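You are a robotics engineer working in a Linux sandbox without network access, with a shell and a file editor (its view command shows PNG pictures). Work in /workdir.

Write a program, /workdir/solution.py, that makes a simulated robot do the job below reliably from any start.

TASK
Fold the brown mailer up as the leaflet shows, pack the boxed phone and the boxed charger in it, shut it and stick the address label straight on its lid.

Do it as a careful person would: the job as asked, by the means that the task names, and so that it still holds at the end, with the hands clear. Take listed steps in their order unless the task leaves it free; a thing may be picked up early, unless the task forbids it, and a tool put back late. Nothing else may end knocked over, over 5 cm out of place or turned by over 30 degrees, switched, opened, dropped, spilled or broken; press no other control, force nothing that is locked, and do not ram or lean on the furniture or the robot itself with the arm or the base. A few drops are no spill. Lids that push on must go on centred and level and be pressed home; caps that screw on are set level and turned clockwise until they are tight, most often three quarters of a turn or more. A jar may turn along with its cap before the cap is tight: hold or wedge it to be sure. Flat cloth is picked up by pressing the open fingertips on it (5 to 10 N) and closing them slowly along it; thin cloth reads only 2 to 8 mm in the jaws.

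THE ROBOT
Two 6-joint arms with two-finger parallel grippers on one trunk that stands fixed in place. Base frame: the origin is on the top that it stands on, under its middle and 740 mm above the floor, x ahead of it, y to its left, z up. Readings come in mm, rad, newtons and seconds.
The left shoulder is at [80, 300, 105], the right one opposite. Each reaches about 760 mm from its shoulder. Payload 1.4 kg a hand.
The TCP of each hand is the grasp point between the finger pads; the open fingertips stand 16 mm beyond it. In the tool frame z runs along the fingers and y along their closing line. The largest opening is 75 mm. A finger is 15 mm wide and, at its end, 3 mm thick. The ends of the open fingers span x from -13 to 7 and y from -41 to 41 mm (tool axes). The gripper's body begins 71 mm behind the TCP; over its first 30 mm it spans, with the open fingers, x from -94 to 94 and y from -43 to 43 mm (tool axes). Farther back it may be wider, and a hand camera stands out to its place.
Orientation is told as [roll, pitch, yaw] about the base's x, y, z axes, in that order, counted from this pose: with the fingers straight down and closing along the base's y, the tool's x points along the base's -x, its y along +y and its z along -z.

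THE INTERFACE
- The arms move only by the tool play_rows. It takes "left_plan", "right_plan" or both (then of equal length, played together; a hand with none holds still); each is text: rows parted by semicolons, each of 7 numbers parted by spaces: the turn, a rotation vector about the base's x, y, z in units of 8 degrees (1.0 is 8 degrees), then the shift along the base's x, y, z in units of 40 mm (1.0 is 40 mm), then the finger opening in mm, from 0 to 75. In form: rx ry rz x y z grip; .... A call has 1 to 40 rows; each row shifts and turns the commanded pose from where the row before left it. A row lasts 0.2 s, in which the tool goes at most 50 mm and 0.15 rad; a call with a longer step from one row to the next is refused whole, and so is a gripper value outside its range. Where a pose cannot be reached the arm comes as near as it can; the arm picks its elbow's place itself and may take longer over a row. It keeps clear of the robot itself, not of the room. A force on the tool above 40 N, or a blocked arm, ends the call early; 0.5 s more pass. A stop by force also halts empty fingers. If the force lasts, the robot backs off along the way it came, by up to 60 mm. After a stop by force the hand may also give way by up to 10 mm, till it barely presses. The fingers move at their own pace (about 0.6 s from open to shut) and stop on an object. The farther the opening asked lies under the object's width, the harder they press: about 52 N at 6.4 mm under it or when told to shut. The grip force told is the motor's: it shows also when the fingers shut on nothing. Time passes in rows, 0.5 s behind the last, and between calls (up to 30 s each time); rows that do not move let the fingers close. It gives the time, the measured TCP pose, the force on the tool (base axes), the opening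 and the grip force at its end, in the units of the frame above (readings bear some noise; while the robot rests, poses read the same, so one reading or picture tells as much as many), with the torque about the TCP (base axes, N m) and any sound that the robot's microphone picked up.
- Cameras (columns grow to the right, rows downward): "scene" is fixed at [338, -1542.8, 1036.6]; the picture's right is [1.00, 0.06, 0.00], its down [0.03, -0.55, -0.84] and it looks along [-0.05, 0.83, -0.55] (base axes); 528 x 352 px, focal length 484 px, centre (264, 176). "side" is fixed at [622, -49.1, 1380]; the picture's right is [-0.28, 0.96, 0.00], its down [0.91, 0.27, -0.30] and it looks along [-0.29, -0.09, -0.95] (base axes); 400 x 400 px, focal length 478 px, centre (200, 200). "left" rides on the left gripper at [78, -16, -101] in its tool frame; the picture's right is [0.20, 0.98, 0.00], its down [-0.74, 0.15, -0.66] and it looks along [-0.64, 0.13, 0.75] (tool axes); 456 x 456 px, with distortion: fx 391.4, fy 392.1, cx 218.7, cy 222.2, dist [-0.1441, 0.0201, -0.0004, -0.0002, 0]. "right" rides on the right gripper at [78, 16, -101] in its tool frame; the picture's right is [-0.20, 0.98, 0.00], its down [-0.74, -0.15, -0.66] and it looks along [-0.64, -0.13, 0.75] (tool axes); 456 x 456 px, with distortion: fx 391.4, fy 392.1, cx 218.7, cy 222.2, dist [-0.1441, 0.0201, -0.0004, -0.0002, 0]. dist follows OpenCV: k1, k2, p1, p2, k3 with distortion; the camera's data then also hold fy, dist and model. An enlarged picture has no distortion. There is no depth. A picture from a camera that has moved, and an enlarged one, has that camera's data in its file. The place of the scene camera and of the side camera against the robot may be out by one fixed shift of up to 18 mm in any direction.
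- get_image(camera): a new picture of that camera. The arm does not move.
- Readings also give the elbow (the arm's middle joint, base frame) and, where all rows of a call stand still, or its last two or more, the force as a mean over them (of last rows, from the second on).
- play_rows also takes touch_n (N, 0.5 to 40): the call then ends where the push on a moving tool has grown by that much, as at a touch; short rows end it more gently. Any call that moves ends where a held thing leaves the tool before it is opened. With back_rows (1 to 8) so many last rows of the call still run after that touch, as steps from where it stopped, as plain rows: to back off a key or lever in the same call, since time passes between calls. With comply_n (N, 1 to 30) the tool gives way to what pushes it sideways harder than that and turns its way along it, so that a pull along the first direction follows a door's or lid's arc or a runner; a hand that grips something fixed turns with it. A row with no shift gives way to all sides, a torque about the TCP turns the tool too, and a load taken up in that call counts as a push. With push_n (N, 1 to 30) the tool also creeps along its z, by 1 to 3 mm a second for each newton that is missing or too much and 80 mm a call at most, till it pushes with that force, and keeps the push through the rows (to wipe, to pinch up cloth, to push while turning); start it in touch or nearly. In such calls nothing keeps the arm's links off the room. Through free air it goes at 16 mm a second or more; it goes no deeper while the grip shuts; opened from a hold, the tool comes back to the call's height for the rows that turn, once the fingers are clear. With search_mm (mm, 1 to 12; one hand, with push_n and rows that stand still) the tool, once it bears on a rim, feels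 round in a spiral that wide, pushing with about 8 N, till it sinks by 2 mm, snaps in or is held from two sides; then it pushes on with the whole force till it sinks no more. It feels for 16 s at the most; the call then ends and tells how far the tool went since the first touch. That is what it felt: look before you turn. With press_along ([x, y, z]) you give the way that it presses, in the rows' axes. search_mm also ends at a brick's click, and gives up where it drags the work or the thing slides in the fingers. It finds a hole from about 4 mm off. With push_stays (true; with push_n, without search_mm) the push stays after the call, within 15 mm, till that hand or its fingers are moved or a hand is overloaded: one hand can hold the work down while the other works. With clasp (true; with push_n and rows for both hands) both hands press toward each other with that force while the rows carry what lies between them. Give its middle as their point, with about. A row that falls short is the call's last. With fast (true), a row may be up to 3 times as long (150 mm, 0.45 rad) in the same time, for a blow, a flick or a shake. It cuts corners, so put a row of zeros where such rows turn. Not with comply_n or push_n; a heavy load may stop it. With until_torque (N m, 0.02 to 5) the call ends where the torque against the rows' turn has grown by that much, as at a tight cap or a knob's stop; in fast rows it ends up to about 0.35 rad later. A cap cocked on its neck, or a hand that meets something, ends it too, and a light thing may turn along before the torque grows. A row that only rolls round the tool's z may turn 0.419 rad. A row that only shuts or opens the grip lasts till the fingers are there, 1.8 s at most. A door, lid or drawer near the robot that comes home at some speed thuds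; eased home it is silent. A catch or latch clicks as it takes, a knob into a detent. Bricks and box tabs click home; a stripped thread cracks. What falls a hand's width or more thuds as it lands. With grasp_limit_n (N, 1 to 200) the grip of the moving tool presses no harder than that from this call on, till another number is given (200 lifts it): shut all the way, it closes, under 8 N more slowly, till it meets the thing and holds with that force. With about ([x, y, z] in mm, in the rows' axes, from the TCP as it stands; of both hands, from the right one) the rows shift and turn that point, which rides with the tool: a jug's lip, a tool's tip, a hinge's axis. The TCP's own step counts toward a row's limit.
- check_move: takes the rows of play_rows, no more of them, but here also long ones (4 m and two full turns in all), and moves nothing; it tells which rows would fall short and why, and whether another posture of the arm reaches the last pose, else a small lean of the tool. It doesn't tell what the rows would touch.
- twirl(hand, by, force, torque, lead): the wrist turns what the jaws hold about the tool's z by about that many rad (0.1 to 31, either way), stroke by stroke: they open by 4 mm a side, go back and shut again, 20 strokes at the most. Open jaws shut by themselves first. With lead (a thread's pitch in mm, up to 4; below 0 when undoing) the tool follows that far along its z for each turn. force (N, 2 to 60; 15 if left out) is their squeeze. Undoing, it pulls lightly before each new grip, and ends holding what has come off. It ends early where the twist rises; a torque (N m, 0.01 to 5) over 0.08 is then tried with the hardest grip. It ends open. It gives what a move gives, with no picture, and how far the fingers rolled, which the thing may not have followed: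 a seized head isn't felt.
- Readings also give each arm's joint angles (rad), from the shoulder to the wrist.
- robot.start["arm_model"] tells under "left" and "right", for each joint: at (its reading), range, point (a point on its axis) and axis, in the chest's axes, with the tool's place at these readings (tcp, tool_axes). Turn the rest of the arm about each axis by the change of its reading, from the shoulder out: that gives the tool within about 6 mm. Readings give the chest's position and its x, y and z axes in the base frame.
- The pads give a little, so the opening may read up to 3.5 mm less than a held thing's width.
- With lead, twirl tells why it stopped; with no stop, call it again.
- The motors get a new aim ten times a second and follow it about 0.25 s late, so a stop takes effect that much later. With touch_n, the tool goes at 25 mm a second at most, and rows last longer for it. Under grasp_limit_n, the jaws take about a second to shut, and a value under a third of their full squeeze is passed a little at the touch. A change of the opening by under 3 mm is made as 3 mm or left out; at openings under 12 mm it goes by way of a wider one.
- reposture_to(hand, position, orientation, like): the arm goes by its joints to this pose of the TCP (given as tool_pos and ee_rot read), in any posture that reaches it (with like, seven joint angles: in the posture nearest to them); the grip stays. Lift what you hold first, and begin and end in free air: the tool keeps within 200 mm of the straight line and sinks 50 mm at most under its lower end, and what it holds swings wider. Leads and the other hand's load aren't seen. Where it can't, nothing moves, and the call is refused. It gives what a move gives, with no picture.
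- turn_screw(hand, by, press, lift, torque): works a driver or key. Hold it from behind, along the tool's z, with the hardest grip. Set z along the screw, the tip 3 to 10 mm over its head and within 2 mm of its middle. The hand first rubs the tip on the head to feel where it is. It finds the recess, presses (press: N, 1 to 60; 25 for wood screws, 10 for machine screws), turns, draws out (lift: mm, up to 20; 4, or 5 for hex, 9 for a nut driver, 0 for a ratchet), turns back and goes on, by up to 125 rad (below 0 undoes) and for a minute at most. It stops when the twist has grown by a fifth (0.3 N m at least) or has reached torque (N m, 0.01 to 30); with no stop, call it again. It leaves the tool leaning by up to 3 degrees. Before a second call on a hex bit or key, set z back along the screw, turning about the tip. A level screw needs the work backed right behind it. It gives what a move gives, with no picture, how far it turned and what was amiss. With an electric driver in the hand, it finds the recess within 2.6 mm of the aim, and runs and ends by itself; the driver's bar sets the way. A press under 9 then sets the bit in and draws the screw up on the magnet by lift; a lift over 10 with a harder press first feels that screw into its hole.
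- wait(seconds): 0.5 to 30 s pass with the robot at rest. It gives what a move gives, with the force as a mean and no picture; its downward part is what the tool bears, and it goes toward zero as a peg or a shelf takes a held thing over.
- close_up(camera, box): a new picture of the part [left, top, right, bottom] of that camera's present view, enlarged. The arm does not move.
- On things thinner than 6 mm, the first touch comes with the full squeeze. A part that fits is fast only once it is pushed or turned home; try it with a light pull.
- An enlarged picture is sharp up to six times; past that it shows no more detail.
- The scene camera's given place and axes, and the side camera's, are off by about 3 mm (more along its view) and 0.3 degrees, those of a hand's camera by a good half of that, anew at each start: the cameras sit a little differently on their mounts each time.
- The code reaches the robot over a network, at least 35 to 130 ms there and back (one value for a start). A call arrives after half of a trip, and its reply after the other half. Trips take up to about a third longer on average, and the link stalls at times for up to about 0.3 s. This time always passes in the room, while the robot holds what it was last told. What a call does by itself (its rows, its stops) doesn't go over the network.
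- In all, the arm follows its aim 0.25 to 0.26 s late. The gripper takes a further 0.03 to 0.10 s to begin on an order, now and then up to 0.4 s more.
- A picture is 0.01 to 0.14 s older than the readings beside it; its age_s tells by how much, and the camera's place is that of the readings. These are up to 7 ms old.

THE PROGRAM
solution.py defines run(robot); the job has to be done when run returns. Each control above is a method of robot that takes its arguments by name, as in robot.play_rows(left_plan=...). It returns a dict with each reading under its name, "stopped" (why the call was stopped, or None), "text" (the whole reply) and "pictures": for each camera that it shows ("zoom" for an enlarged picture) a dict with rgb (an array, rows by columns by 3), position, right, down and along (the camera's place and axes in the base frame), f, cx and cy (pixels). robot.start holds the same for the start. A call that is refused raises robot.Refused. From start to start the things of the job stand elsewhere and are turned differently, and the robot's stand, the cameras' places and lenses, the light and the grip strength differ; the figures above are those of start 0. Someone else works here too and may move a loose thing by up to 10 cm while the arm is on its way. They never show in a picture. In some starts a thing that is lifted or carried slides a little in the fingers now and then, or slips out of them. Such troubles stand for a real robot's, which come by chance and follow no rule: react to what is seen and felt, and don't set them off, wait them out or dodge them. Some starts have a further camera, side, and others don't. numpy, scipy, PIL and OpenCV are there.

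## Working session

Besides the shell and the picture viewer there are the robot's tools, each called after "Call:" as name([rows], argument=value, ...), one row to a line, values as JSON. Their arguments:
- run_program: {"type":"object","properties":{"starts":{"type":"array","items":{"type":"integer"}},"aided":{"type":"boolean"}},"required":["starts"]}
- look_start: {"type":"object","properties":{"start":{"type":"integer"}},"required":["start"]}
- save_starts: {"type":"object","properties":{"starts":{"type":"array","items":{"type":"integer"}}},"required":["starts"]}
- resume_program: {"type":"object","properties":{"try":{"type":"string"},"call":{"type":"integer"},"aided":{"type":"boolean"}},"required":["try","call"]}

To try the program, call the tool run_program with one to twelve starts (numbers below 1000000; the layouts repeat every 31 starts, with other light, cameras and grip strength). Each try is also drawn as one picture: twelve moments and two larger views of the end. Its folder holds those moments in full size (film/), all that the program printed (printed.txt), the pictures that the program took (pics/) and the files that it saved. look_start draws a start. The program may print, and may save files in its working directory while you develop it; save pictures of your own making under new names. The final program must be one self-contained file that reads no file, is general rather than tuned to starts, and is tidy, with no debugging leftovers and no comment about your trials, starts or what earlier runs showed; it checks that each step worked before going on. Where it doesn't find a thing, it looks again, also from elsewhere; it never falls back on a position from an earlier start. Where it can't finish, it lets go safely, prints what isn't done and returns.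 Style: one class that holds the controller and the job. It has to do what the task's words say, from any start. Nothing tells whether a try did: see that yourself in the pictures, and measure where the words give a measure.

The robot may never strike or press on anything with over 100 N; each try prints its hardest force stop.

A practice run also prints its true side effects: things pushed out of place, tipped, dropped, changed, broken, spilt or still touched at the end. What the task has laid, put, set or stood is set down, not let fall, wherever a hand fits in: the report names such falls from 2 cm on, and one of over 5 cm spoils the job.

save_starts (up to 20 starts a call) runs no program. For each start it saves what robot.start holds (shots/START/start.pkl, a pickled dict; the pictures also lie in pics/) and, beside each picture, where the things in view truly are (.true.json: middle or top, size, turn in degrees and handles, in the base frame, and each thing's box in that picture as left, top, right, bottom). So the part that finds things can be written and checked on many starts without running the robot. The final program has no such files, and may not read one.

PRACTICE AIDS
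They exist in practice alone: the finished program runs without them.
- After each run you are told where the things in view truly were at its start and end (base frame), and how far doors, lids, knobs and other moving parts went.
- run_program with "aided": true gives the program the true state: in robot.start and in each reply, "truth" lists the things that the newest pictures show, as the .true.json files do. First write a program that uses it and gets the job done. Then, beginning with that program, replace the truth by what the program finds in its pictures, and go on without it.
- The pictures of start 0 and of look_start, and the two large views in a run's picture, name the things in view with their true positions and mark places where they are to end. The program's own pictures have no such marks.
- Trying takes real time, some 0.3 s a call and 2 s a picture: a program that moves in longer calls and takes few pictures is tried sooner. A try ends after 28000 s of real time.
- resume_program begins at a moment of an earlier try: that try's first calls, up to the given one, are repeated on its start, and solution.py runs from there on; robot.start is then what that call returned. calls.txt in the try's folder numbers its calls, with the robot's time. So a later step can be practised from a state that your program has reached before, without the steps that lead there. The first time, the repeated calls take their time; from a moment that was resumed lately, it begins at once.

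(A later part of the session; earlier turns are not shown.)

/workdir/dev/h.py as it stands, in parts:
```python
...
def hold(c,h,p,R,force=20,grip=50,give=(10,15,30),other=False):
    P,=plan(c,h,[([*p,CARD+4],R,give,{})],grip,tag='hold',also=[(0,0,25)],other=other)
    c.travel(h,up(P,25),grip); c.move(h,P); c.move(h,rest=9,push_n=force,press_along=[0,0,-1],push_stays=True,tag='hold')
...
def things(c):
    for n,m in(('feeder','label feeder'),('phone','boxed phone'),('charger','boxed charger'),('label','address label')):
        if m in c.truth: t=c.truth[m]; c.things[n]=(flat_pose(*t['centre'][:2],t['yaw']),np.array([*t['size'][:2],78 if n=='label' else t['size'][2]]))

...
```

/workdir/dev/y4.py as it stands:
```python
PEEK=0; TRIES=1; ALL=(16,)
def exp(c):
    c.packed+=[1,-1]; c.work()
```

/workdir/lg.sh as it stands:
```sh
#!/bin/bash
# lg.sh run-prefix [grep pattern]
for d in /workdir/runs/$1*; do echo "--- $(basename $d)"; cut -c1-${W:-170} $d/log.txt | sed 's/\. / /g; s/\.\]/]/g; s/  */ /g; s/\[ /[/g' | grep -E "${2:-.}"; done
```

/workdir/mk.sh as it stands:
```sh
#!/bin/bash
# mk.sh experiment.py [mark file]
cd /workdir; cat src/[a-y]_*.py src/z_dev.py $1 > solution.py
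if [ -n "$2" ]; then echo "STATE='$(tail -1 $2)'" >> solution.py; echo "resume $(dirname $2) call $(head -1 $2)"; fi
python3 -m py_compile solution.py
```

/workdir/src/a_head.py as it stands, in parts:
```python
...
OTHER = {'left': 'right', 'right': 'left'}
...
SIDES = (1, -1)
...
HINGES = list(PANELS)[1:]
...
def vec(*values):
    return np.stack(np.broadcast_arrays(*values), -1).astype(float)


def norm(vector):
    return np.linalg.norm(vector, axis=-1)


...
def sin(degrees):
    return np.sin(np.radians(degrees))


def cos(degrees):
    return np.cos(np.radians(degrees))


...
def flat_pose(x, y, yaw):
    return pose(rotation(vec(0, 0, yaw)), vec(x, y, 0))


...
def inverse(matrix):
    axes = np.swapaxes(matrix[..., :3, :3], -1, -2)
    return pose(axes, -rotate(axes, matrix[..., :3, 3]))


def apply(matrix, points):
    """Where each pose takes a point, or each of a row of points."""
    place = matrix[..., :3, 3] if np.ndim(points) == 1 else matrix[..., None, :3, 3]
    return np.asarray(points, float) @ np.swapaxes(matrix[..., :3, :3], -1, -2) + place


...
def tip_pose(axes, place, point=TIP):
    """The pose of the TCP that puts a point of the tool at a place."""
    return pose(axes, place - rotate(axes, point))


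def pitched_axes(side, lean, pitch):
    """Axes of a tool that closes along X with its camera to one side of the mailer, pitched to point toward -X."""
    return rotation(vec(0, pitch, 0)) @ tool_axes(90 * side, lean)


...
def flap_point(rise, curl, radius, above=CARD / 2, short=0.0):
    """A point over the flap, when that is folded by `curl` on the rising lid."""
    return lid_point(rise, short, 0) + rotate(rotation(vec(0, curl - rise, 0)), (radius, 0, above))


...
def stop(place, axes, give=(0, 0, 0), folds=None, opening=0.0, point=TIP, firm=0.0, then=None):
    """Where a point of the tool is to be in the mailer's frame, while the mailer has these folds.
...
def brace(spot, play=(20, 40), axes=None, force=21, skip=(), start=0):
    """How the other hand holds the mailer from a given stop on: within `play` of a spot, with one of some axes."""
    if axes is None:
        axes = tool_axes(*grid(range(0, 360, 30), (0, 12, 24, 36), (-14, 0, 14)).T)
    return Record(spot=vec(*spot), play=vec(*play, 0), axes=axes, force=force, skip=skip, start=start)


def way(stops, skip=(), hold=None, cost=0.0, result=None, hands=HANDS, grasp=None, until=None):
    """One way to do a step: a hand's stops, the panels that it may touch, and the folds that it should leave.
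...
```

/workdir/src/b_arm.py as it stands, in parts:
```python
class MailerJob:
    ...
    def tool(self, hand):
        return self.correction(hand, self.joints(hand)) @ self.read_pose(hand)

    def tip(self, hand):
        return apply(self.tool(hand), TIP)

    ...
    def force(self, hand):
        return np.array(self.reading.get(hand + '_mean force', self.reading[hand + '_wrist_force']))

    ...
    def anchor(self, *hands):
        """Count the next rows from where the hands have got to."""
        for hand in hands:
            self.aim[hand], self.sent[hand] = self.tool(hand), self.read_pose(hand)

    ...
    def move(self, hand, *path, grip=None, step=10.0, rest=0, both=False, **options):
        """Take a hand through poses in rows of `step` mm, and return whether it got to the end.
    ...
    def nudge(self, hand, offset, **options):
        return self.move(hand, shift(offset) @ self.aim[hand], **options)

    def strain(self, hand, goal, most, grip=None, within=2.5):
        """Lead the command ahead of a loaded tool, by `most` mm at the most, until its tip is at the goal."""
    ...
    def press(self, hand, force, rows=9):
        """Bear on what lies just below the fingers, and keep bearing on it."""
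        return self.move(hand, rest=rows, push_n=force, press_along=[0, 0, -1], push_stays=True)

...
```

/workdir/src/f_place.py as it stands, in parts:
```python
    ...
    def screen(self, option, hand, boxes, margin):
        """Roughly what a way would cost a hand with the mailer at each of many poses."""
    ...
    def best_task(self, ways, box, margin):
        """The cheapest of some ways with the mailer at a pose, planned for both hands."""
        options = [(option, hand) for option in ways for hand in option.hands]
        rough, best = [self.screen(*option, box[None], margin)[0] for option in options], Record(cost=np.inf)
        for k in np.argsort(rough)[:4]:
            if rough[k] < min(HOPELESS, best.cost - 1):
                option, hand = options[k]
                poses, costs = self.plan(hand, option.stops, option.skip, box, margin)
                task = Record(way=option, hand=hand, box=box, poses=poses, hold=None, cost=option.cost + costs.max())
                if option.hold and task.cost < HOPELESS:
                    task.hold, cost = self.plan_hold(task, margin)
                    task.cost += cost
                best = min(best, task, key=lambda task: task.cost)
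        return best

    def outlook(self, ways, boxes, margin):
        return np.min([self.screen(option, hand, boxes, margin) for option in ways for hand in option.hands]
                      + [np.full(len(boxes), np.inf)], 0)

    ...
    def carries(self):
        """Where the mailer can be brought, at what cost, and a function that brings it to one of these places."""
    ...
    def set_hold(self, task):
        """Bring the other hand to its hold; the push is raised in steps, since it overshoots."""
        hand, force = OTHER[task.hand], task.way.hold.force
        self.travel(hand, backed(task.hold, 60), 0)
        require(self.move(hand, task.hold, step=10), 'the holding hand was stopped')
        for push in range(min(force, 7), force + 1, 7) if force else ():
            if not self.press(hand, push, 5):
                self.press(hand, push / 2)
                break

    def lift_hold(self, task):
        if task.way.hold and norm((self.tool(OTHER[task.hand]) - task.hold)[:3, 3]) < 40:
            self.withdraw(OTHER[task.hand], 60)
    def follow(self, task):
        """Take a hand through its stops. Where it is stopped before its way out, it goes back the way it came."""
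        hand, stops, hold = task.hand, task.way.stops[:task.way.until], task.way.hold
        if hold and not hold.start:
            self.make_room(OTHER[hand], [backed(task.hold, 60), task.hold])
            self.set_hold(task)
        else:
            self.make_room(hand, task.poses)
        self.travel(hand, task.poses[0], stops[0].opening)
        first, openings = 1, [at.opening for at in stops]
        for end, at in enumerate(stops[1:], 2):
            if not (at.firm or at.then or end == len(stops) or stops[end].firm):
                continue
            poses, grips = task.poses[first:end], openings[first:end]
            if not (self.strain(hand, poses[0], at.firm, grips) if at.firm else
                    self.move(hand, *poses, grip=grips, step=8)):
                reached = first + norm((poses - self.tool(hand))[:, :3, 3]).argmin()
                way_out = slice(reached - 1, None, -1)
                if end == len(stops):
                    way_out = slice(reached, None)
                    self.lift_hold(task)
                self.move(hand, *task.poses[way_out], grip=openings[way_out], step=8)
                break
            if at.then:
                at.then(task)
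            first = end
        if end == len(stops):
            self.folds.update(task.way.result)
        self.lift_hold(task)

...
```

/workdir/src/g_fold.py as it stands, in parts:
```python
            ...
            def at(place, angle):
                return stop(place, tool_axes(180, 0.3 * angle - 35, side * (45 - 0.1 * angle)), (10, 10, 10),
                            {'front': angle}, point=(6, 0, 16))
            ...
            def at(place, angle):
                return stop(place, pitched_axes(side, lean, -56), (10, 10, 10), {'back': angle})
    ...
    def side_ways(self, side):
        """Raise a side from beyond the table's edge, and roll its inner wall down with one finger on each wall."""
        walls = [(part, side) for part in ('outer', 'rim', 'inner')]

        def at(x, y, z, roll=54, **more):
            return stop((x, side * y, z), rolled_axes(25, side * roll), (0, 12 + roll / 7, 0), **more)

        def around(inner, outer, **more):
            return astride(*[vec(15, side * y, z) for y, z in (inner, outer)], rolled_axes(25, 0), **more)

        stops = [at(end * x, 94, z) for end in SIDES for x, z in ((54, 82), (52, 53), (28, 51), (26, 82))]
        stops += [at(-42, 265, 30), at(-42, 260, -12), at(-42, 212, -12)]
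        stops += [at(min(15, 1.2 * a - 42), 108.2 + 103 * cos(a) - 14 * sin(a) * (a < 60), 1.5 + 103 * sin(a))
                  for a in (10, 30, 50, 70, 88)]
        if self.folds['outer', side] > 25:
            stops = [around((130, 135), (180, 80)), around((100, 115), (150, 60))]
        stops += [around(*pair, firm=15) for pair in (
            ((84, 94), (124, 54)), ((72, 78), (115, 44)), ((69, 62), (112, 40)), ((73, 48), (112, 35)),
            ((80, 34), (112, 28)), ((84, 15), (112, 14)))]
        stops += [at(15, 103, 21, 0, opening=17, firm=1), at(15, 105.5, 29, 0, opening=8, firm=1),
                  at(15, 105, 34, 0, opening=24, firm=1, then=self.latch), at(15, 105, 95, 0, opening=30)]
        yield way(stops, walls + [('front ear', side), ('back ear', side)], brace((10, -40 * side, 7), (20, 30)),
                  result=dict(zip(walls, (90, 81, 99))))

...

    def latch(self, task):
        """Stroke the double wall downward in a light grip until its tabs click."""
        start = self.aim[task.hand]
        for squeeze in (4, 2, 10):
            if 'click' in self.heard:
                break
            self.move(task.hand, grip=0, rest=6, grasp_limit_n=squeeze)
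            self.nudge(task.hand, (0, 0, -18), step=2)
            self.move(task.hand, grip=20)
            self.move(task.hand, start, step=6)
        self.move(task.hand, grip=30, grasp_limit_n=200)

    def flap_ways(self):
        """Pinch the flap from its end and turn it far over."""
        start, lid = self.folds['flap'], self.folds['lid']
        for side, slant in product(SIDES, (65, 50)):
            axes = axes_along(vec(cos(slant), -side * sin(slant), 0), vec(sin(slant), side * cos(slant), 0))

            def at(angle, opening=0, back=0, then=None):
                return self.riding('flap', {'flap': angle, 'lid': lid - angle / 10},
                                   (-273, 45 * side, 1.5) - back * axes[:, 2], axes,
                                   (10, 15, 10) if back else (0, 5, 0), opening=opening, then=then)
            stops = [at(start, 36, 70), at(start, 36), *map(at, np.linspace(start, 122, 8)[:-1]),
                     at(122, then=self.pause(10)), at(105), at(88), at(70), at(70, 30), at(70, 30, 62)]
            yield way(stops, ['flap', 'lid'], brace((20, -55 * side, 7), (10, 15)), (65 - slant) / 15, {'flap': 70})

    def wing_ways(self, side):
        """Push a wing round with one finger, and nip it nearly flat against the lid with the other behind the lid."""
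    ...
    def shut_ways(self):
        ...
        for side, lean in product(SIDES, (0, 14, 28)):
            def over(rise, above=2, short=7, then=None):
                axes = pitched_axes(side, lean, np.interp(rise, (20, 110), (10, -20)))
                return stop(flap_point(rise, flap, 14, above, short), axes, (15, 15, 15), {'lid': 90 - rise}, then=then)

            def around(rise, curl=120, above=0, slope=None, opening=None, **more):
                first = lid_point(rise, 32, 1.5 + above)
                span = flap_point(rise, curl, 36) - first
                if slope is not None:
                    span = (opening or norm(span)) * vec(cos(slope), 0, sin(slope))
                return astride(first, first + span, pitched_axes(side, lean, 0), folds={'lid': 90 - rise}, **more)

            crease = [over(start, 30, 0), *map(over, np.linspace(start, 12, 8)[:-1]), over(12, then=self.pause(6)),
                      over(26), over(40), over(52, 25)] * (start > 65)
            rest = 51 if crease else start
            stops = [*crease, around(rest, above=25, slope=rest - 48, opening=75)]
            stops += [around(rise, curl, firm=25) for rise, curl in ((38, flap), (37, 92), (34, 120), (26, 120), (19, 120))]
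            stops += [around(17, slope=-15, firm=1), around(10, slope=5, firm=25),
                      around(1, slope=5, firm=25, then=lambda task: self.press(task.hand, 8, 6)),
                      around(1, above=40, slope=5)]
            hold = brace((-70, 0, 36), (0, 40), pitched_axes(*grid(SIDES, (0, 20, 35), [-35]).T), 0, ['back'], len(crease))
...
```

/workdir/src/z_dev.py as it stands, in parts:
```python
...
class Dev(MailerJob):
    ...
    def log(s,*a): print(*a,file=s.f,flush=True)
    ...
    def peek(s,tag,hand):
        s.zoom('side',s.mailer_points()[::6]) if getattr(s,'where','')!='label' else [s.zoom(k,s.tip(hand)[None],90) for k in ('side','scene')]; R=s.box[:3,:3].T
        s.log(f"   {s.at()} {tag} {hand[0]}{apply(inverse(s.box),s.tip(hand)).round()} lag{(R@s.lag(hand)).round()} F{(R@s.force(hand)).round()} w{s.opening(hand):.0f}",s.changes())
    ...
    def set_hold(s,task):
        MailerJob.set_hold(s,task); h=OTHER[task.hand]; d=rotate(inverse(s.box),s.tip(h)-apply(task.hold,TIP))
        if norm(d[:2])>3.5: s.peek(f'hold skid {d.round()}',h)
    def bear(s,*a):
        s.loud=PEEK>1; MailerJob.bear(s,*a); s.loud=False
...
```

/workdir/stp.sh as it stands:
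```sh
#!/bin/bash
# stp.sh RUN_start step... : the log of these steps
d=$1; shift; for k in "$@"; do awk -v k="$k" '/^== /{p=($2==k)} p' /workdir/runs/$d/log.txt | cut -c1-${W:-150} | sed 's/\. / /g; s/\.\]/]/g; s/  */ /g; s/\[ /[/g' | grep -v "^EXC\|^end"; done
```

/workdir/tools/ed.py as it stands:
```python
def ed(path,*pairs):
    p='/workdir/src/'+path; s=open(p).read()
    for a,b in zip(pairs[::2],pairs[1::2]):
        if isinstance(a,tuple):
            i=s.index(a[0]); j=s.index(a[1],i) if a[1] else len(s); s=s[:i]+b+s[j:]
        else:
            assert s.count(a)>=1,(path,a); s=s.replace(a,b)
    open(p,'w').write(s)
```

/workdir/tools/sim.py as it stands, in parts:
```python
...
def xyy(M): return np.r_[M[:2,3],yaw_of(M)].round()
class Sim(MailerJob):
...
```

```bash
cd /workdir; python3 - <<'E'
exec(open('tools/ed.py').read())
ed('g_fold.py',("            def over(rise, above=2","            def around(rise, curl=120"),
'''            def over(rise, above=2, short=8, then=None):
                pitch = np.interp(rise, (20, 110), (-5, -20))
                place = flap_point(rise, flap, 14, above, short) - 14 * vec(cos(pitch), 0, -sin(pitch))
                return stop(place, pitched_axes(side, lean, pitch), (8, 15, 15), {'lid': 90 - rise}, 28, then=then)

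''',"np.linspace(start, 12, 8)[:-1]), over(12, then","np.linspace(start, 14, 8)[:-1]), over(14, then")
E
echo "PEEK=1; TRIES=2; LAST=16
def exp(c):
    c.packed+=[1,-1]; c.work()" > dev/y4.py; ./mk.sh dev/y4.py runs/078_start3/mark_16.txt
cat > /tmp/d1.py <<'E'
import sys; sys.argv=['x']
exec(open('/workdir/tools/sim.py').read().split("if __name__")[0])
c=Sim(3)
for h in HINGES: c.folds[h]=90
c.folds.update({'lid':-28,'flap':70,('wing',1):0,('wing',-1):0}); c.packed=[1,-1]; c.box=flat_pose(315,-32,-153)
print({k:xyy(v) for k,v in c.things.items()})
boxes,costs,bring=c.carries(); print(len(boxes),np.isfinite(costs).sum())
for side in SIDES:
    ways=list(c.wing_ways(side)); own=c.outlook(ways,boxes,9)
    for k in np.argsort(own+np.minimum(costs,50))[:60:6]: print(side,xyy(boxes[k]),round(costs[k],1),round(own[k],1),round(c.best_task(ways,boxes[k],8).cost,1),round(c.best_task(ways,boxes[k],5).cost,1))
E
OMP_NUM_THREADS=1 python3 /tmp/d1.py
```

```text
resume runs/078_start3 call 457
{'phone': array([ 313., -671.,   99.]), 'charger': array([ 131., -635., -149.]), 'label': array([192., 113., -20.]), 'feeder': array([156., 126., -20.])}
5230 5023
1 [330. -92. 157.] 4.7 0.7 1.5 1.2
1 [ 315. -122.  147.] 4.6 2.0 5.1 3.9
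1 [ 210. -182.  -43.] 6.3 1.7 10.5 inf
1 [ 330. -152.  157.] 4.8 3.8 3.0 2.3
1 [ 315. -182.  147.] 4.7 5.6 5.2 3.9
1 [ 300. -122.  147.] 4.6 6.3 5.1 3.9
1 [ 345. -212.  147.] 8.0 5.9 5.1 6.0
1 [315. -62. 167.] 4.4 12.5 1.6 1.2
1 [300. -32. 167.] 4.4 12.5 1.5 1.2
1 [ 330.  -32. -173.] 4.7 12.5 2.7 2.2
-1 [ 255. -332. -133.] 5.0 7.1 5.4 inf
-1 [345. 118. -23.] 5.6 12.5 5.0 3.1
-1 [375. 148. -13.] 5.7 12.5 0.9 0.5
-1 [375. 178.  -3.] 5.8 12.5 0.5 0.4
-1 [345. 238.  -3.] 5.9 12.5 13.0 9.4
-1 [360. 238.   7.] 6.0 12.5 0.5 0.4
-1 [375. 268.   7.] 6.1 12.5 1.2 0.4
-1 [360. 148.  -3.] 6.3 12.5 0.6 0.4
-1 [375. 178.   7.] 6.4 12.5 0.5 0.4
-1 [360. -92.   7.] 5.5 13.5 4.6 2.4
```

Call:
resume_program(try="078_start3", call=457, aided=true)

```text
start 3: the program ran to its end; ended at 1134 s after 44 calls; force stops 0; side effects: none; picture: runs/080_start3/film.png
truly, at the start (base frame, mm): brown mailer middle [270.0, -182.0, 2.0], turned 117.0 degrees; boxed phone middle [313.0, -671.0, 9.0], turned 99.0 degrees; brown mailer inside top [266.0, -184.0, 3.0], turned 117.0 degrees; boxed charger middle [131.0, -635.0, 10.0], turned -149.0 degrees; address label middle [192.0, 113.0, 75.0], turned 70.0 degrees; brown mailer left front ear middle [417.0, -258.0, 2.0], turned to -0.0 degrees (shut 90.0, open 0.0); brown mailer left wall top middle [349.0, -338.0, 2.0], turned to 0.0 degrees (shut 90.0, open 0.0); brown mailer left outer wall middle [333.0, -307.0, 2.0], turned to 0.0 degrees (shut 90.0, open 0.0); brown mailer left inner wall middle [365.0, -369.0, 2.0], turned to 0.0 degrees (shut 90.0, open 0.0); brown mailer left back ear middle [245.0, -346.0, 2.0], turned to 0.0 degrees (shut 90.0, open 0.0); brown mailer front wall middle [357.0,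 -138.0, 2.0], turned to 0.0 degrees (shut 90.0, open 0.0); brown mailer back wall middle [182.0, -226.0, 2.0], turned to -0.0 degrees (shut 90.0, open 0.0); brown mailer left lid wing middle [150.0, -378.0, 2.0], turned to 0.0 degrees (shut 90.0, open 0.0); label feeder middle [156.0, 126.0, 38.0], turned 70.0 degrees; brown mailer right front ear middle [295.0, -18.0, 2.0], turned to -0.0 degrees (shut 90.0, open 0.0); brown mailer lid middle [97.0, -270.0, 2.0], turned to 0.0 degrees (shut 90.0, open 0.0)
truly, at the end (base frame, mm): brown mailer middle [325.0, -63.0, 2.0], turned 114.0 degrees; boxed phone middle [331.0, -62.0, 12.0], turned -65.0 degrees; brown mailer inside top [321.0, -65.0, 3.0], turned 114.0 degrees; boxed charger middle [329.0, -56.0, 31.0], turned 114.0 degrees; address label middle [192.0, 113.0, 75.0], turned 70.0 degrees; brown mailer back wall middle [264.0, -90.0, 33.0], turned to 90.7 degrees (shut 90.0, open 0.0); brown mailer lid middle [324.0, -63.0, 62.0], turned to 91.4 degrees (shut 90.0, open 0.0); brown mailer left wall top middle [368.0, -159.0, 65.0], turned to 81.3 degrees (shut 90.0, open 0.0); brown mailer left lid wing middle [363.0, -150.0, 39.0], turned to 95.0 degrees (shut 90.0, open 0.0); brown mailer right wall top middle [282.0, 33.0, 65.0], turned to 81.1 degrees (shut 90.0, open 0.0); brown mailer right lid wing middle [286.0, 23.0, 39.0], turned to 95.9 degrees (shut 90.0, open 0.0); brown mailer left inner wall middle [366.0, -156.0, 35.0], turned to 98.0 degrees (shut 90.0, open 0.0); brown mailer right inner wall middle [283.0, 30.0, 35.0], turned to 98.1 degrees (shut 90.0, open 0.0); brown mailer left outer wall middle [369.0, -162.0, 33.0], turned to 89.6 degrees (shut 90.0, open 0.0); brown mailer right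 outer wall middle [281.0, 36.0, 33.0], turned to 89.6 degrees (shut 90.0, open 0.0); brown mailer tuck flap middle [383.0, -37.0, 32.0], turned to 88.2 degrees (shut 90.0, open 0.0)
truly, parts that move: brown mailer left front ear turns from 90 (shut) to 0 (open) degrees: -0 at the start, -0 to -0 on the way, -0 at the end; brown mailer left wall top turns from 90 (shut) to 0 (open) degrees: 0 at the start, 0 to 81.3 on the way, 81.3 at the end; brown mailer left outer wall turns from 90 (shut) to 0 (open) degrees: 0 at the start, 0 to 89.6 on the way, 89.6 at the end; brown mailer left inner wall turns from 90 (shut) to 0 (open) degrees: 0 at the start, 0 to 98.1 on the way, 98 at the end; brown mailer left back ear turns from 90 (shut) to 0 (open) degrees: 0 at the start, 0 to 0 on the way, 0 at the end; brown mailer front wall turns from 90 (shut) to 0 (open) degrees: 0 at the start, 0 to 90.3 on the way, 89.5 at the end; brown mailer back wall turns from 90 (shut) to 0 (open) degrees: -0 at the start, -0 to 91.2 on the way, 90.7 at the end; brown mailer left lid wing turns from 90 (shut) to 0 (open) degrees: 0 at the start, 0 to 95.1 on the way, 95 at the end
```

```bash
cd /workdir; ./lg.sh 080
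```

```text
--- 080_start3
== 16 shut the lid #458 1060s
#458 1060s do l cost 2.8/1.2 hold [-70 -0 36] z [0.6 -0 -0.8]
 #463 1082s s8 l[51 -2 87] lag[-3 2 -5] F[1 -0 3] w28 box[5 -2 1] back=91 lid=79 flap=71
 T#469 1092s [327 -61 24] err [-5 0 -1] lid=48(-10) flap=71
#469 1092s do l cost 2.4/1.2 hold [-70 -0 36] z [0.6 -0 -0.8]
 #476 1108s s1 l[38 0 127] lag[0 -1 -1] F[0 -0 2] w57 lid=52
 #479 1111s s2 l[36 0 118] lag[-8 -1 3] F[4 -5 3] w49 lid=57 flap=86
 #483 1114s s3 l[30 -0 111] lag[-14 1 6] F[7 -4 3] w37 box[-3 -1 -0] lid=62 flap=113
 #485 1116s s4 l[36 -0 96] lag[-11 1 5] F[4 0 3] w37 box[-3 -1 -0] lid=70
 #487 1118s s5 l[40 -0 84] lag[-10 1 5] F[-1 4 -0] w37 box[-3 -1 -0] lid=76 flap=111
 #489 1120s s6 l[44 0 89] lag[-1 -0 2] F[2 -4 1] w38 box[-3 -1 -0] flap=100
 #491 1123s s7 l[47 1 83] lag[0 -1 3] F[-2 5 -2] w38 box[-3 -1 -0] lid=82 flap=96
 #494 1126s s8 l[50 2 66] lag[-1 -3 6] F[0 -3 9] w38 box[-3 -1 -0] lid=91 flap=88
 T#500 1133s [325 -63 24] err [2 2 0] lid=91 flap=88
== 17 stick the label on #501 1134s
EXC KeyboardInterrupt() exp:1720>work:1592>carry_out:1707
end #501 1134s real 93 cpu 7
```

```bash
cd /workdir; python3 - <<'E'
exec(open('tools/ed.py').read())
ed('f_place.py',"""        rough, best = [self.screen(*option, box[None], margin)[0] for option in options], Record(cost=np.inf)
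""","""        rough = [min(self.screen(*option, box[None], margin + more)[0] for more in (0, 3)) for option in options]
        best = Record(cost=np.inf)
""")
E
./stp.sh 078_start0 7 10; ./stp.sh 078_start8 7 10; grep -A4 "roll a side" runs/078_start[134679]/log.txt | grep -E "do |carry|T#" | cut -c6-150 | sed 's/\. / /g; s/\.\]/]/g; s/  */ /g; s/\[ /[/g; s/.log.txt//'; echo "PEEK=2; TRIES=1; LAST=10
def exp(c):
    c.packed+=[s for s in SIDES if c.folds['inner',s]>90]; c.work()" > dev/y4.py; ./mk.sh dev/y4.py runs/078_start0/mark_10.txt
```

```text
== 7 roll a side wall in #185 449s
#185 449s do r cost 0.6/0.0 hold [30 -40 7] z [0 0 -1]
 >> #204 498s stopped in row 3 (right hand): the held thing left the tool
 >> #215 516s heard: click, click
 T#225 530s [325 -124 -157] err [2 3 1] front=91(-8) back=90(-8) fe+=90 o+=90 r+=80 i+=100
== 10 roll a side wall in #271 639s
#271 639s carry r[67 25 36] to [310 -244 153]
 T#280 661s [308 -242 153] err [1 -3 0] 
#280 661s do l cost 0.5/0.0 hold [30 25 7] z [0 0 -1]
 T#328 751s [307 -240 154] fe-=89(+8) o-=52(+38) r-=54(+27) i-=62(+36)
#328 751s do l cost 0.5/0.0 hold [10 55 7] z [-0.2 -0.1 -1 ]
 T#371 818s [307 -240 154] o-=52(+38) r-=54(+27) i-=63(+36)
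#371 818s do l cost 0.5/0.0 hold [30 25 7] z [0 0 -1]
 >> #396 861s heard: click, click
 T#406 878s [306 -237 155] err [1 -3 -1] o-=90 r-=81 i-=99
== 7 roll a side wall in #228 553s
#228 553s do r cost 0.9/0.0 hold [10 -40 7] z [-0.1 0.2 -1 ]
 >> #245 599s stopped in row 3 (right hand): the held thing left the tool
 >> #252 609s heard: click, click
 T#261 622s [342 -189 -164] err [0 5 1] front=91(-8) back=88(-8) fe+=90(+7) be+=90 o+=90 r+=81 i+=99
== 10 roll a side wall in #304 739s
#304 739s carry r[67 25 36] to [311 -250 156]
 T#313 768s [312 -248 156] 
#313 768s do l cost 0.5/0.0 hold [30 40 7] z [0 0 -1]
 >> #336 819s stopped in row 4 (left hand): the held thing left the tool
 T#363 864s [310 -248 156] fe-=90(+13) o-=90 r-=70(+12) i-=109(-10)
078_start1-#196 467s do l cost 0.7/0.0 hold [30 40 7] z [0 0 -1]
078_start1- T#231 536s [325 -261 159] front=91(-8) back=88(-5) fe-=90 be-=90 o-=90 r-=81 i-=98
078_start1-#274 659s do r cost 0.8/0.0 hold [30 -55 7] z [0 0 -1]
078_start1- T#308 729s [320 -84 -151] err [2 2 1] fe+=90(+8) o+=90 r+=80 i+=99
078_start3-#218 501s do l cost 0.4/0.0 hold [10 40 7] z [-0.1 -0.2 -1 ]
078_start3- T#258 576s [316 -81 154] err [-1 -7 -1] front=88(-13) back=87(-5) be-=90 o-=90 r-=81 i-=98
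078_start3-#303 690s carry r[66 -25 36] to [309 -113 -156]
078_start3- T#313 711s [305 -113 -156] 
078_start3-#313 711s do r cost 0.8/0.0 hold [30 -55 7] z [0 0 -1]
078_start4-#196 501s do l cost 2.7/0.0 hold [30 55 7] z [0 0 -1]
078_start4- T#229 578s [294 30 150] err [3 -3 -1] front=91(-8) back=88(-6) fe-=90 o-=90 r-=80 i-=99
078_start4-#275 701s carry r[66 25 36] to [247 3 -131]
078_start4- T#285 722s [246 2 -132] 
078_start4-#285 722s do r cost 0.8/0.0 hold [30 -55 7] z [0 0 -1]
078_start6-#192 445s do l cost 0.8/0.0 hold [30 55 7] z [0 0 -1]
078_start6- T#227 520s [288 68 147] err [3 -4 -1] front=91(-8) back=88(-5) fe-=90(+7) be-=90 o-=90 r-=81 i-=99
078_start6-#271 640s carry l[67 25 36] to [287 282 -162]
078_start6- T#281 668s [286 279 -162] 
078_start6-#281 668s do r cost 0.8/0.0 hold [30 -40 7] z [0 0 -1]
078_start7-#185 437s do l cost 2.6/0.0 hold [30 40 7] z [0 0 -1]
078_start7-#276 641s do r cost 6.7/0.0 hold [10 -55 7] z [-0.2 -0.1 -1 ]
078_start7- T#316 723s [319 -60 -159] fe+=90(+10) o+=90 r+=81 i+=98
078_start9-#222 532s do l cost 0.5/0.0 hold [10 40 7] z [-0.1 -0.2 -1 ]
078_start9- T#260 608s [326 -80 158] err [0 -6 -1] front=91(-8) back=88(-5) fe-=90(+5) o-=90 r-=80 i-=99
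078_start9-#306 729s do r cost 6.5/0.0 hold [10 -55 7] z [-0.2 0 -1 ]
078_start9- T#342 822s [308 -56 -152] err [-1 4 0] o+=50(-49) r+=51(-50) i+=65(-65)
resume runs/078_start0 call 271
```

Call:
resume_program(try="078_start0", call=271, aided=true)

```text
start 0: the program ran to its end; ended at 746 s after 66 calls; force stops 0; side effects: none; picture: runs/081_start0/film.png
truly, at the start (base frame, mm): brown mailer middle [233.0, -131.0, 2.0], turned 70.0 degrees; boxed phone middle [309.0, -468.0, 9.0], turned 90.0 degrees; brown mailer inside top [229.0, -130.0, 3.0], turned 70.0 degrees; boxed charger middle [186.0, -474.0, 10.0], turned -100.0 degrees; address label middle [240.0, 216.0, 75.0], turned 83.0 degrees; brown mailer left front ear middle [278.0, -291.0, 2.0], turned to -0.0 degrees (shut 90.0, open 0.0); brown mailer front wall middle [325.0, -164.0, 2.0], turned to 0.0 degrees (shut 90.0, open 0.0); label feeder middle [202.0, 221.0, 38.0], turned 83.0 degrees; brown mailer left outer wall middle [185.0, -263.0, 2.0], turned to 0.0 degrees (shut 90.0, open 0.0); brown mailer left wall top middle [174.0, -296.0, 2.0], turned to 0.0 degrees (shut 90.0, open 0.0); brown mailer left inner wall middle [162.0, -328.0, 2.0], turned to 0.0 degrees (shut 90.0, open 0.0); brown mailer right inner wall middle [303.0, 66.0, 2.0], turned to 0.0 degrees (shut 90.0, open 0.0); brown mailer right front ear middle [369.0, -37.0, 2.0], turned to -0.0 degrees (shut 90.0, open 0.0); brown mailer right wall top middle [291.0, 34.0, 2.0], turned to 0.0 degrees (shut 90.0, open 0.0); brown mailer left back ear middle [96.0, -225.0, 2.0], turned to 0.0 degrees (shut 90.0, open 0.0); brown mailer right outer wall middle [280.0, 1.0, 2.0], turned to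 0.0 degrees (shut 90.0, open 0.0)
truly, at the end (base frame, mm): brown mailer middle [306.0, -239.0, 2.0], turned -116.0 degrees; boxed phone middle [309.0, -468.0, 9.0], turned 90.0 degrees; brown mailer inside top [310.0, -241.0, 3.0], turned -116.0 degrees; boxed charger middle [186.0, -474.0, 10.0], turned -100.0 degrees; address label middle [240.0, 216.0, 75.0], turned 83.0 degrees; brown mailer tuck flap middle [434.0, -300.0, 203.0], turned to -1.0 degrees (shut 90.0, open 0.0); brown mailer right lid wing middle [342.0, -390.0, 123.0], turned to 0.2 degrees (shut 90.0, open 0.0); brown mailer lid middle [394.0, -281.0, 122.0], turned to -28.5 degrees (shut 90.0, open 0.0); label feeder middle [202.0, 221.0, 38.0], turned 83.0 degrees; brown mailer right wall top middle [261.0, -334.0, 65.0], turned to 79.8 degrees (shut 90.0, open 0.0); brown mailer right back ear middle [294.0, -350.0, 32.0], turned to 89.6 degrees (shut 90.0, open 0.0); brown mailer right inner wall middle [263.0, -331.0, 35.0], turned to 99.5 degrees (shut 90.0, open 0.0); brown mailer right outer wall middle [260.0, -337.0, 33.0], turned to 89.7 degrees (shut 90.0, open 0.0); brown mailer back wall middle [366.0, -268.0, 33.0], turned to 90.4 degrees (shut 90.0, open 0.0); brown mailer right front ear middle [229.0, -318.0, 31.0], turned to 89.6 degrees (shut 90.0, open 0.0); brown mailer left lid wing middle [446.0, -172.0, 123.0], turned to -0.1 degrees (shut 90.0, open 0.0)
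truly, parts that move: brown mailer left front ear turns from 90 (shut) to 0 (open) degrees: -0 at the start, -77 to 163.7 on the way, 89.6 at the end; brown mailer front wall turns from 90 (shut) to 0 (open) degrees: 0 at the start, 0 to 160.8 on the way, 90.8 at the end; brown mailer left outer wall turns from 90 (shut) to 0 (open) degrees: 0 at the start, 0 to 90.4 on the way, 89.6 at the end; brown mailer left wall top turns from 90 (shut) to 0 (open) degrees: 0 at the start, 0 to 99.2 on the way, 80.1 at the end; brown mailer left inner wall turns from 90 (shut) to 0 (open) degrees: 0 at the start, 0 to 110.3 on the way, 99.2 at the end; brown mailer right inner wall turns from 90 (shut) to 0 (open) degrees: 0 at the start, 0 to 111.1 on the way, 99.5 at the end; brown mailer right front ear turns from 90 (shut) to 0 (open) degrees: -0 at the start, -77 to 156.2 on the way, 89.6 at the end; brown mailer right wall top turns from 90 (shut) to 0 (open) degrees: 0 at the start, 0 to 97.6 on the way, 79.8 at the end
```

```bash
cd /workdir; ./lg.sh 081
```

```text
--- 081_start0
== 10 roll a side wall in #272 644s
#272 644s carry r[67 25 36] to [310 -244 153]
 T#281 666s [309 -242 153] err [1 -3 0] 
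#281 666s do l cost 0.5/0.0 hold [30 25 7] z [0 0 -1]
 #294 705s s16 l[13 -102 75] lag[5 -6 -8] F[-4 0 3] w57 fe-=94 o-=90 r-=34 i-=12
 #296 707s s17 l[14 -94 63] lag[5 -4 -8] F[3 -3 2] w54 r-=60
 #298 708s s18 l[14 -89 51] lag[5 -4 -6] F[5 -2 2] w48 r-=88
 #302 711s s19 l[13 -92 41] lag[9 -9 -7] F[-6 3 5] w41 r-=99 i-=24
 #305 713s s20 l[14 -95 29] lag[9 -9 -7] F[-2 3 4] w31 i-=49
 #308 716s s21 l[14 -98 15] lag[7 -9 -9] F[-2 2 9] w28 i-=60
 >> #309 717s stopped in row 4 (left hand): the held thing left the tool
 #312 719s s22 l[15 -101 19] lag[-0 -2 2] F[2 -2 -6] w16 fe-=90 r-=73 i-=99 be-=90
 #316 722s s23 l[20 -106 23] lag[-5 1 7] F[5 -3 -10] w9 box[4 -1 2] r-=70 i-=110
 #320 727s mv l[16 -106 32] lag[-1 0 1] F[-1 1 -0] w9 box[4 -1 2]
 >> #321 730s heard: click, click
 #322 730s mv l[16 -107 28] lag[-1 1 -12] F[5 -2 15] w9 box[4 -1 1] r-=80 i-=100
 #324 731s mv l[16 -108 16] lag[-1 2 -1] F[0 0 4] w20 box[3 -2 1]
 #326 732s mv l[15 -106 33] lag[1 0 1] F[3 -2 -2] w20 box[4 -1 1]
 #328 733s mv l[15 -106 34] lag[1 0 -1] F[1 -0 -1] w30 box[4 -1 1]
 #329 733s s24 l[15 -106 34] lag[1 0 -1] F[1 -0 -1] w30 box[4 -1 1]
 T#336 745s [306 -239 154] err [3 -3 -1] fe-=90(+8) o-=90 r-=80 i-=99
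== 11 fold the flap #337 746s
EXC KeyboardInterrupt() exp:1721>work:1593>carry_out:1708
end #337 746s real 175 cpu 10
```

```bash
cd /workdir; echo "PEEK=2; TRIES=1; LAST=10
old=Dev.peek
Dev.peek=lambda s,tag,hand: None if tag in [f's{k}' for k in range(21)] else old(s,tag,hand)
def exp(c):
    c.packed+=[s for s in SIDES if c.folds['inner',s]>90]; c.work()" > dev/y4.py; ./mk.sh dev/y4.py runs/078_start9/mark_10.txt; sed -n 280,330p runs/078_start0/calls.txt | cut -c1-110 | tail -32
```

```text
resume runs/078_start9 call 306
299 707.3 s play_rows
300 708.8 s play_rows
301 710.2 s play_rows
302 710.9 s play_rows
303 711.7 s play_rows
304 712.9 s play_rows
305 713.6 s play_rows
306 714.4 s play_rows
307 715.3 s play_rows
308 716.1 s play_rows
309 716.8 s play_rows
310 719.6 s play_rows
311 722.1 s play_rows
312 722.9 s play_rows
313 724.3 s play_rows
314 727.0 s play_rows
315 729.6 s play_rows
316 730.5 s play_rows
317 731.9 s play_rows
318 734.2 s play_rows
319 736.8 s play_rows
320 737.6 s play_rows
321 738.9 s play_rows
322 740.3 s play_rows
323 742.5 s play_rows
324 744.2 s play_rows
325 747.4 s play_rows
326 751.2 s play_rows
327 751.3 s close_up
328 751.3 s close_up
329 753.7 s play_rows
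330 754.5 s play_rows
```

Call:
resume_program(try="078_start9", call=306, aided=true)

```text
start 9: the program ran to its end; ended at 829 s after 39 calls; force stops 1, the hardest at 40 N; side effects: none; picture: runs/082_start9/film.png
truly, at the start (base frame, mm): brown mailer middle [271.0, -229.0, 2.0], turned 73.0 degrees; boxed phone middle [318.0, -631.0, 9.0], turned -31.0 degrees; brown mailer inside top [267.0, -228.0, 3.0], turned 73.0 degrees; boxed charger middle [161.0, -581.0, 10.0], turned 18.0 degrees; address label middle [182.0, 96.0, 75.0], turned 111.0 degrees; brown mailer front wall middle [364.0, -259.0, 2.0], turned to 0.0 degrees (shut 90.0, open 0.0); brown mailer left front ear middle [323.0, -387.0, 2.0], turned to -0.0 degrees (shut 90.0, open 0.0); brown mailer right front ear middle [404.0, -130.0, 2.0], turned to -0.0 degrees (shut 90.0, open 0.0); brown mailer left outer wall middle [229.0, -363.0, 2.0], turned to 0.0 degrees (shut 90.0, open 0.0); brown mailer left wall top middle [218.0, -396.0, 2.0], turned to 0.0 degrees (shut 90.0, open 0.0); brown mailer right outer wall middle [313.0, -96.0, 2.0], turned to 0.0 degrees (shut 90.0, open 0.0); brown mailer left inner wall middle [208.0, -429.0, 2.0], turned to 0.0 degrees (shut 90.0, open 0.0); brown mailer back wall middle [177.0, -200.0, 2.0], turned to -0.0 degrees (shut 90.0, open 0.0); brown mailer right wall top middle [324.0, -63.0, 2.0], turned to 0.0 degrees (shut 90.0, open 0.0); brown mailer left back ear middle [138.0, -329.0, 2.0], turned to 0.0 degrees (shut 90.0, open 0.0); brown mailer right inner wall middle [334.0, -30.0, 2.0], turned to 0.0 degrees (shut 90.0, open 0.0)
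truly, at the end (base frame, mm): brown mailer middle [303.0, -57.0, 2.0], turned -63.0 degrees; boxed phone middle [318.0, -631.0, 9.0], turned -31.0 degrees; brown mailer inside top [307.0, -55.0, 3.0], turned -63.0 degrees; boxed charger middle [161.0, -581.0, 10.0], turned 18.0 degrees; address label middle [182.0, 96.0, 75.0], turned 111.0 degrees; brown mailer left lid wing middle [337.0, 95.0, 123.0], turned to 0.1 degrees (shut 90.0, open 0.0); brown mailer tuck flap middle [440.0, 12.0, 191.0], turned to -35.5 degrees (shut 90.0, open 0.0); brown mailer left back ear middle [289.0, 53.0, 32.0], turned to 89.6 degrees (shut 90.0, open 0.0); brown mailer right wall top middle [369.0, -188.0, 54.0], turned to 49.1 degrees (shut 90.0, open 0.0); brown mailer left wall top middle [256.0, 37.0, 65.0], turned to 80.3 degrees (shut 90.0, open 0.0); brown mailer lid middle [390.0, -13.0, 122.0], turned to -28.8 degrees (shut 90.0, open 0.0); brown mailer right inner wall middle [355.0, -161.0, 65.0], turned to 64.7 degrees (shut 90.0, open 0.0); brown mailer left outer wall middle [254.0, 40.0, 33.0], turned to 89.6 degrees (shut 90.0, open 0.0); brown mailer left inner wall middle [258.0, 34.0, 35.0], turned to 99.0 degrees (shut 90.0, open 0.0); brown mailer right outer wall middle [360.0, -171.0, 26.0], turned to 51.4 degrees (shut 90.0, open 0.0); brown mailer right front ear middle [315.0, -162.0, 31.0], turned to 100.1 degrees (shut 90.0, open 0.0)
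truly, parts that move: brown mailer front wall turns from 90 (shut) to 0 (open) degrees: 0 at the start, 0 to 159.8 on the way, 91 at the end; brown mailer left front ear turns from 90 (shut) to 0 (open) degrees: -0 at the start, -74.2 to 158 on the way, 89.6 at the end; brown mailer right front ear turns from 90 (shut) to 0 (open) degrees: -0 at the start, -74.2 to 167.4 on the way, 100.1 at the end; brown mailer left outer wall turns from 90 (shut) to 0 (open) degrees: 0 at the start, 0 to 90.4 on the way, 89.6 at the end; brown mailer left wall top turns from 90 (shut) to 0 (open) degrees: 0 at the start, 0 to 99.1 on the way, 80.3 at the end; brown mailer right outer wall turns from 90 (shut) to 0 (open) degrees: 0 at the start, -0.3 to 90.4 on the way, 51.4 at the end; brown mailer left inner wall turns from 90 (shut) to 0 (open) degrees: 0 at the start, 0 to 111.1 on the way, 99 at the end; brown mailer back wall turns from 90 (shut) to 0 (open) degrees: -0 at the start, -0 to 159.7 on the way, 90.3 at the end
```

```bash
cd /workdir; ./lg.sh 082
```

```text
--- 082_start9
== 10 roll a side wall in #307 735s
#307 735s do r cost 0.7/0.0 hold [30 -55 7] z [0 0 -1]
 #328 786s s21 r[14 96 15] lag[2 7 -1] F[3 -1 3] w29 fe+=92 o+=90 back=91 r+=98 i+=62 be+=90
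 #332 789s s22 r[17 99 17] lag[-3 4 4] F[2 -1 -5] w18 box[4 0 -1] fe+=90 r+=77 i+=94
 #336 792s s23 r[20 105 24] lag[-6 0 5] F[2 -4 -9] w9 box[5 2 -1] r+=70 i+=110 TILT
 >> #337 793s stopped in row 2 (left hand): the force on the tool passed its limit at 40 N
 T#345 828s [303 -57 -153] err [4 5 1] o+=51(-51) r+=49(-49) i+=65(-65)
EXC KeyboardInterrupt() exp:1723>work:1593>carry_out:1709>carry_out:1586>roll:1350>follow:1696
end #345 828s real 153 cpu 6
```

```bash
cd /workdir; python3 - <<'E'
p='src/z_dev.py'; s=open(p).read()
s=s.replace("""        if norm(d[:2])>3.5: s.peek(f'hold skid {d.round()}',h)""","""        if norm(d[:2])>3.5: s.peek(f'hold skid {d.round()}',h)
        if norm(s.force(h))>29 or PEEK: s.log('   hold F',s.force(h))""")
open(p,'w').write(s)
E
echo "PEEK=2; TRIES=2; LAST=10
old=Dev.peek
Dev.peek=lambda s,tag,hand: None if tag in [f's{k}' for k in range(21)] else old(s,tag,hand)
def exp(c):
    c.packed+=[s for s in SIDES if c.folds['inner',s]>90]; c.work()" > dev/y4.py; ./mk.sh dev/y4.py runs/078_start0/mark_10.txt
```

```text
resume runs/078_start0 call 271
```

Call:
resume_program(try="078_start0", call=271, aided=true)

```text
start 0: the program ran to its end; ended at 755 s after 72 calls; force stops 0; side effects: none; picture: runs/083_start0/film.png
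truly, at the start (base frame, mm): brown mailer middle [233.0, -131.0, 2.0], turned 70.0 degrees; boxed phone middle [309.0, -468.0, 9.0], turned 90.0 degrees; brown mailer inside top [229.0, -130.0, 3.0], turned 70.0 degrees; boxed charger middle [186.0, -474.0, 10.0], turned -100.0 degrees; address label middle [240.0, 216.0, 75.0], turned 83.0 degrees; brown mailer left front ear middle [278.0, -291.0, 2.0], turned to -0.0 degrees (shut 90.0, open 0.0); brown mailer front wall middle [325.0, -164.0, 2.0], turned to 0.0 degrees (shut 90.0, open 0.0); label feeder middle [202.0, 221.0, 38.0], turned 83.0 degrees; brown mailer left outer wall middle [185.0, -263.0, 2.0], turned to 0.0 degrees (shut 90.0, open 0.0); brown mailer left wall top middle [174.0, -296.0, 2.0], turned to 0.0 degrees (shut 90.0, open 0.0); brown mailer left inner wall middle [162.0, -328.0, 2.0], turned to 0.0 degrees (shut 90.0, open 0.0); brown mailer right inner wall middle [303.0, 66.0, 2.0], turned to 0.0 degrees (shut 90.0, open 0.0); brown mailer right front ear middle [369.0, -37.0, 2.0], turned to -0.0 degrees (shut 90.0, open 0.0); brown mailer right wall top middle [291.0, 34.0, 2.0], turned to 0.0 degrees (shut 90.0, open 0.0); brown mailer left back ear middle [96.0, -225.0, 2.0], turned to 0.0 degrees (shut 90.0, open 0.0); brown mailer right outer wall middle [280.0, 1.0, 2.0], turned to 0.0 degrees (shut 90.0, open 0.0)
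truly, at the end (base frame, mm): brown mailer middle [307.0, -239.0, 2.0], turned -116.0 degrees; boxed phone middle [309.0, -468.0, 9.0], turned 90.0 degrees; brown mailer inside top [310.0, -241.0, 3.0], turned -116.0 degrees; boxed charger middle [186.0, -474.0, 10.0], turned -100.0 degrees; address label middle [240.0, 216.0, 75.0], turned 83.0 degrees; brown mailer tuck flap middle [434.0, -300.0, 203.0], turned to -1.0 degrees (shut 90.0, open 0.0); brown mailer right lid wing middle [343.0, -390.0, 123.0], turned to 0.2 degrees (shut 90.0, open 0.0); brown mailer lid middle [394.0, -281.0, 122.0], turned to -28.4 degrees (shut 90.0, open 0.0); label feeder middle [202.0, 221.0, 38.0], turned 83.0 degrees; brown mailer right wall top middle [261.0, -334.0, 65.0], turned to 79.7 degrees (shut 90.0, open 0.0); brown mailer right inner wall middle [263.0, -331.0, 35.0], turned to 99.5 degrees (shut 90.0, open 0.0); brown mailer right outer wall middle [260.0, -337.0, 33.0], turned to 89.7 degrees (shut 90.0, open 0.0); brown mailer back wall middle [367.0, -268.0, 33.0], turned to 90.1 degrees (shut 90.0, open 0.0); brown mailer left lid wing middle [447.0, -173.0, 123.0], turned to -0.1 degrees (shut 90.0, open 0.0); brown mailer front wall middle [247.0, -211.0, 33.0], turned to 90.7 degrees (shut 90.0, open 0.0); brown mailer left wall top middle [352.0, -144.0, 65.0], turned to 81.3 degrees (shut 90.0, open 0.0)
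truly, parts that move: brown mailer left front ear turns from 90 (shut) to 0 (open) degrees: -0 at the start, -0 to 97.8 on the way, 89.6 at the end; brown mailer front wall turns from 90 (shut) to 0 (open) degrees: 0 at the start, 0 to 91.2 on the way, 90.7 at the end; brown mailer left outer wall turns from 90 (shut) to 0 (open) degrees: 0 at the start, 0 to 90.4 on the way, 89.6 at the end; brown mailer left wall top turns from 90 (shut) to 0 (open) degrees: 0 at the start, 0 to 99.3 on the way, 81.3 at the end; brown mailer left inner wall turns from 90 (shut) to 0 (open) degrees: 0 at the start, -0.1 to 111 on the way, 98 at the end; brown mailer right inner wall turns from 90 (shut) to 0 (open) degrees: 0 at the start, 0 to 99.5 on the way, 99.5 at the end; brown mailer right front ear turns from 90 (shut) to 0 (open) degrees: -0 at the start, -0 to -0 on the way, -0 at the end; brown mailer right wall top turns from 90 (shut) to 0 (open) degrees: 0 at the start, 0 to 79.7 on the way, 79.7 at the end
```

```bash
cd /workdir; ./lg.sh 083
```

```text
--- 083_start0
== 10 roll a side wall in #272 643s
#272 643s carry r[67 25 36] to [310 -244 153]
 T#282 664s [309 -242 154] 
#282 664s do l cost 0.5/0.0 hold [30 25 7] z [0 0 -1]
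 hold F [0.7 -3.5 21.5]
 #305 715s s21 l[17 -99 13] lag[2 -5 -2] F[1 0 1] w28 fe-=90 o-=89 r-=93 i-=69 be-=90
 >> #306 717s stopped in row 3 (left hand): the held thing left the tool
 #310 720s s22 l[18 -102 17] lag[-3 -1 4] F[3 -2 -6] w16 r-=74 i-=98
 #314 723s s23 l[21 -107 23] lag[-7 2 7] F[-1 1 -8] w9 box[3 -1 -0] r-=70 i-=110 TILT
 #318 728s mv l[16 -107 32] lag[-1 1 1] F[1 -1 0] w9 box[3 -2 -0]
 #320 730s mv l[16 -108 27] lag[-1 2 -12] F[3 -0 17] w9 box[3 -2 -0] r-=79 i-=101
 #322 732s mv l[16 -108 30] lag[-0 2 -14] F[-1 1 1] w20 box[3 -2 -0]
 #324 734s mv l[14 -106 36] lag[2 -0 -2] F[2 -2 -1] w20 box[3 -2 -0]
 >> #325 736s heard: click, click
 #326 736s mv l[15 -107 34] lag[0 1 -0] F[1 -1 1] w10 box[3 -2 -0]
 #328 739s mv l[13 -106 22] lag[2 0 -6] F[-2 -0 5] w10 box[3 -2 -0] r-=81 i-=99
 #330 740s mv l[14 -107 18] lag[1 1 -3] F[3 -2 1] w20 box[3 -2 -0]
 #332 741s mv l[15 -106 34] lag[1 0 -1] F[2 -2 -2] w20 box[3 -2 -0]
 #334 742s mv l[16 -106 33] lag[-0 1 0] F[-2 1 -0] w30 box[3 -2 -0]
 #335 742s s24 l[16 -106 33] lag[-0 1 0] F[-2 1 -0] w30 box[3 -2 -0]
 T#342 754s [307 -239 154] err [2 -3 0] fe-=90(+8) o-=90 r-=81 i-=98
== 11 fold the flap #343 755s
EXC KeyboardInterrupt() exp:1724>work:1593>carry_out:1709
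end #343 755s real 160 cpu 7
```

```bash
cd /workdir; python3 - <<'E'
exec(open('tools/ed.py').read())
ed('g_fold.py',("    def latch(self","    def flap_ways"),'''    def latch(self, task):
        """Stroke the double wall downward in a light grip, and then press on its top, until its tabs click."""
        hand, start = task.hand, self.aim[task.hand]
        for squeeze in STROKES:
            if 'click' not in self.heard:
                self.move(hand, grip=0, rest=6, grasp_limit_n=squeeze)
                self.nudge(hand, (0, 0, -18), step=2)
                self.move(hand, grip=20, rest=1, grasp_limit_n=200)
                self.move(hand, start, step=6)
        if 'click' not in self.heard:
            self.move(hand, grip=9, rest=1)
            x, y, _ = apply(inverse(self.box), self.tip(hand))
            above = tip_pose(start[:3, :3], apply(self.box, (x, y - 1.5 * np.sign(y), 80)))
            self.move(hand, grip=20, rest=1)
            self.move(hand, above, step=6)
            self.strain(hand, above, 4, grip=0, within=1)
            self.nudge(hand, (0, 0, -27), step=3)
            self.move(hand, above, step=6)
            self.move(hand, grip=20)
        self.move(hand, grip=30)

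''',"        yield way(stops, walls + [('front ear', side), ('back ear', side)], brace((10, -40 * side, 7), (20, 30)),","        yield way(stops, walls + [('front ear', side), ('back ear', side)], brace((10, -40 * side, 7), (20, 30)),")
ed('f_place.py',"""            if not self.press(hand, push, 5):
                self.press(hand, push / 2)
                break
""","""            if not self.press(hand, push, 5):
                self.press(hand, push / 2)
                break
            if norm(self.force(hand)) > 23:
                break
""","""            if not (self.strain(hand, poses[0], at.firm, grips) if at.firm else
                    self.move(hand, *poses, grip=grips, step=8)):
                reached = first + norm((poses - self.tool(hand))[:, :3, 3]).argmin()
""","""            arrived = self.strain(hand, poses[0], at.firm, grips) if at.firm else self.move(hand, *poses, grip=grips, step=8)
            reached = first + norm((poses - self.tool(hand))[:, :3, 3]).argmin()
            if not arrived and hold and f'({OTHER[hand]} hand)' in self.reading['text']:
                self.anchor(OTHER[hand])
                self.press(OTHER[hand], hold.force / 2, 5)
                arrived = self.move(hand, *task.poses[reached:end], grip=openings[reached:end], step=8)
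            if not arrived:
""")
E
echo "PEEK=2; TRIES=2; LAST=10; STROKES=()
old=Dev.peek
Dev.peek=lambda s,tag,hand: None if tag in [f's{k}' for k in range(23)] else old(s,tag,hand)
def exp(c):
    c.packed+=[s for s in SIDES if c.folds['inner',s]>90]; c.work()" > dev/y4.py; ./mk.sh dev/y4.py runs/078_start0/mark_10.txt
```

```text
resume runs/078_start0 call 271
```

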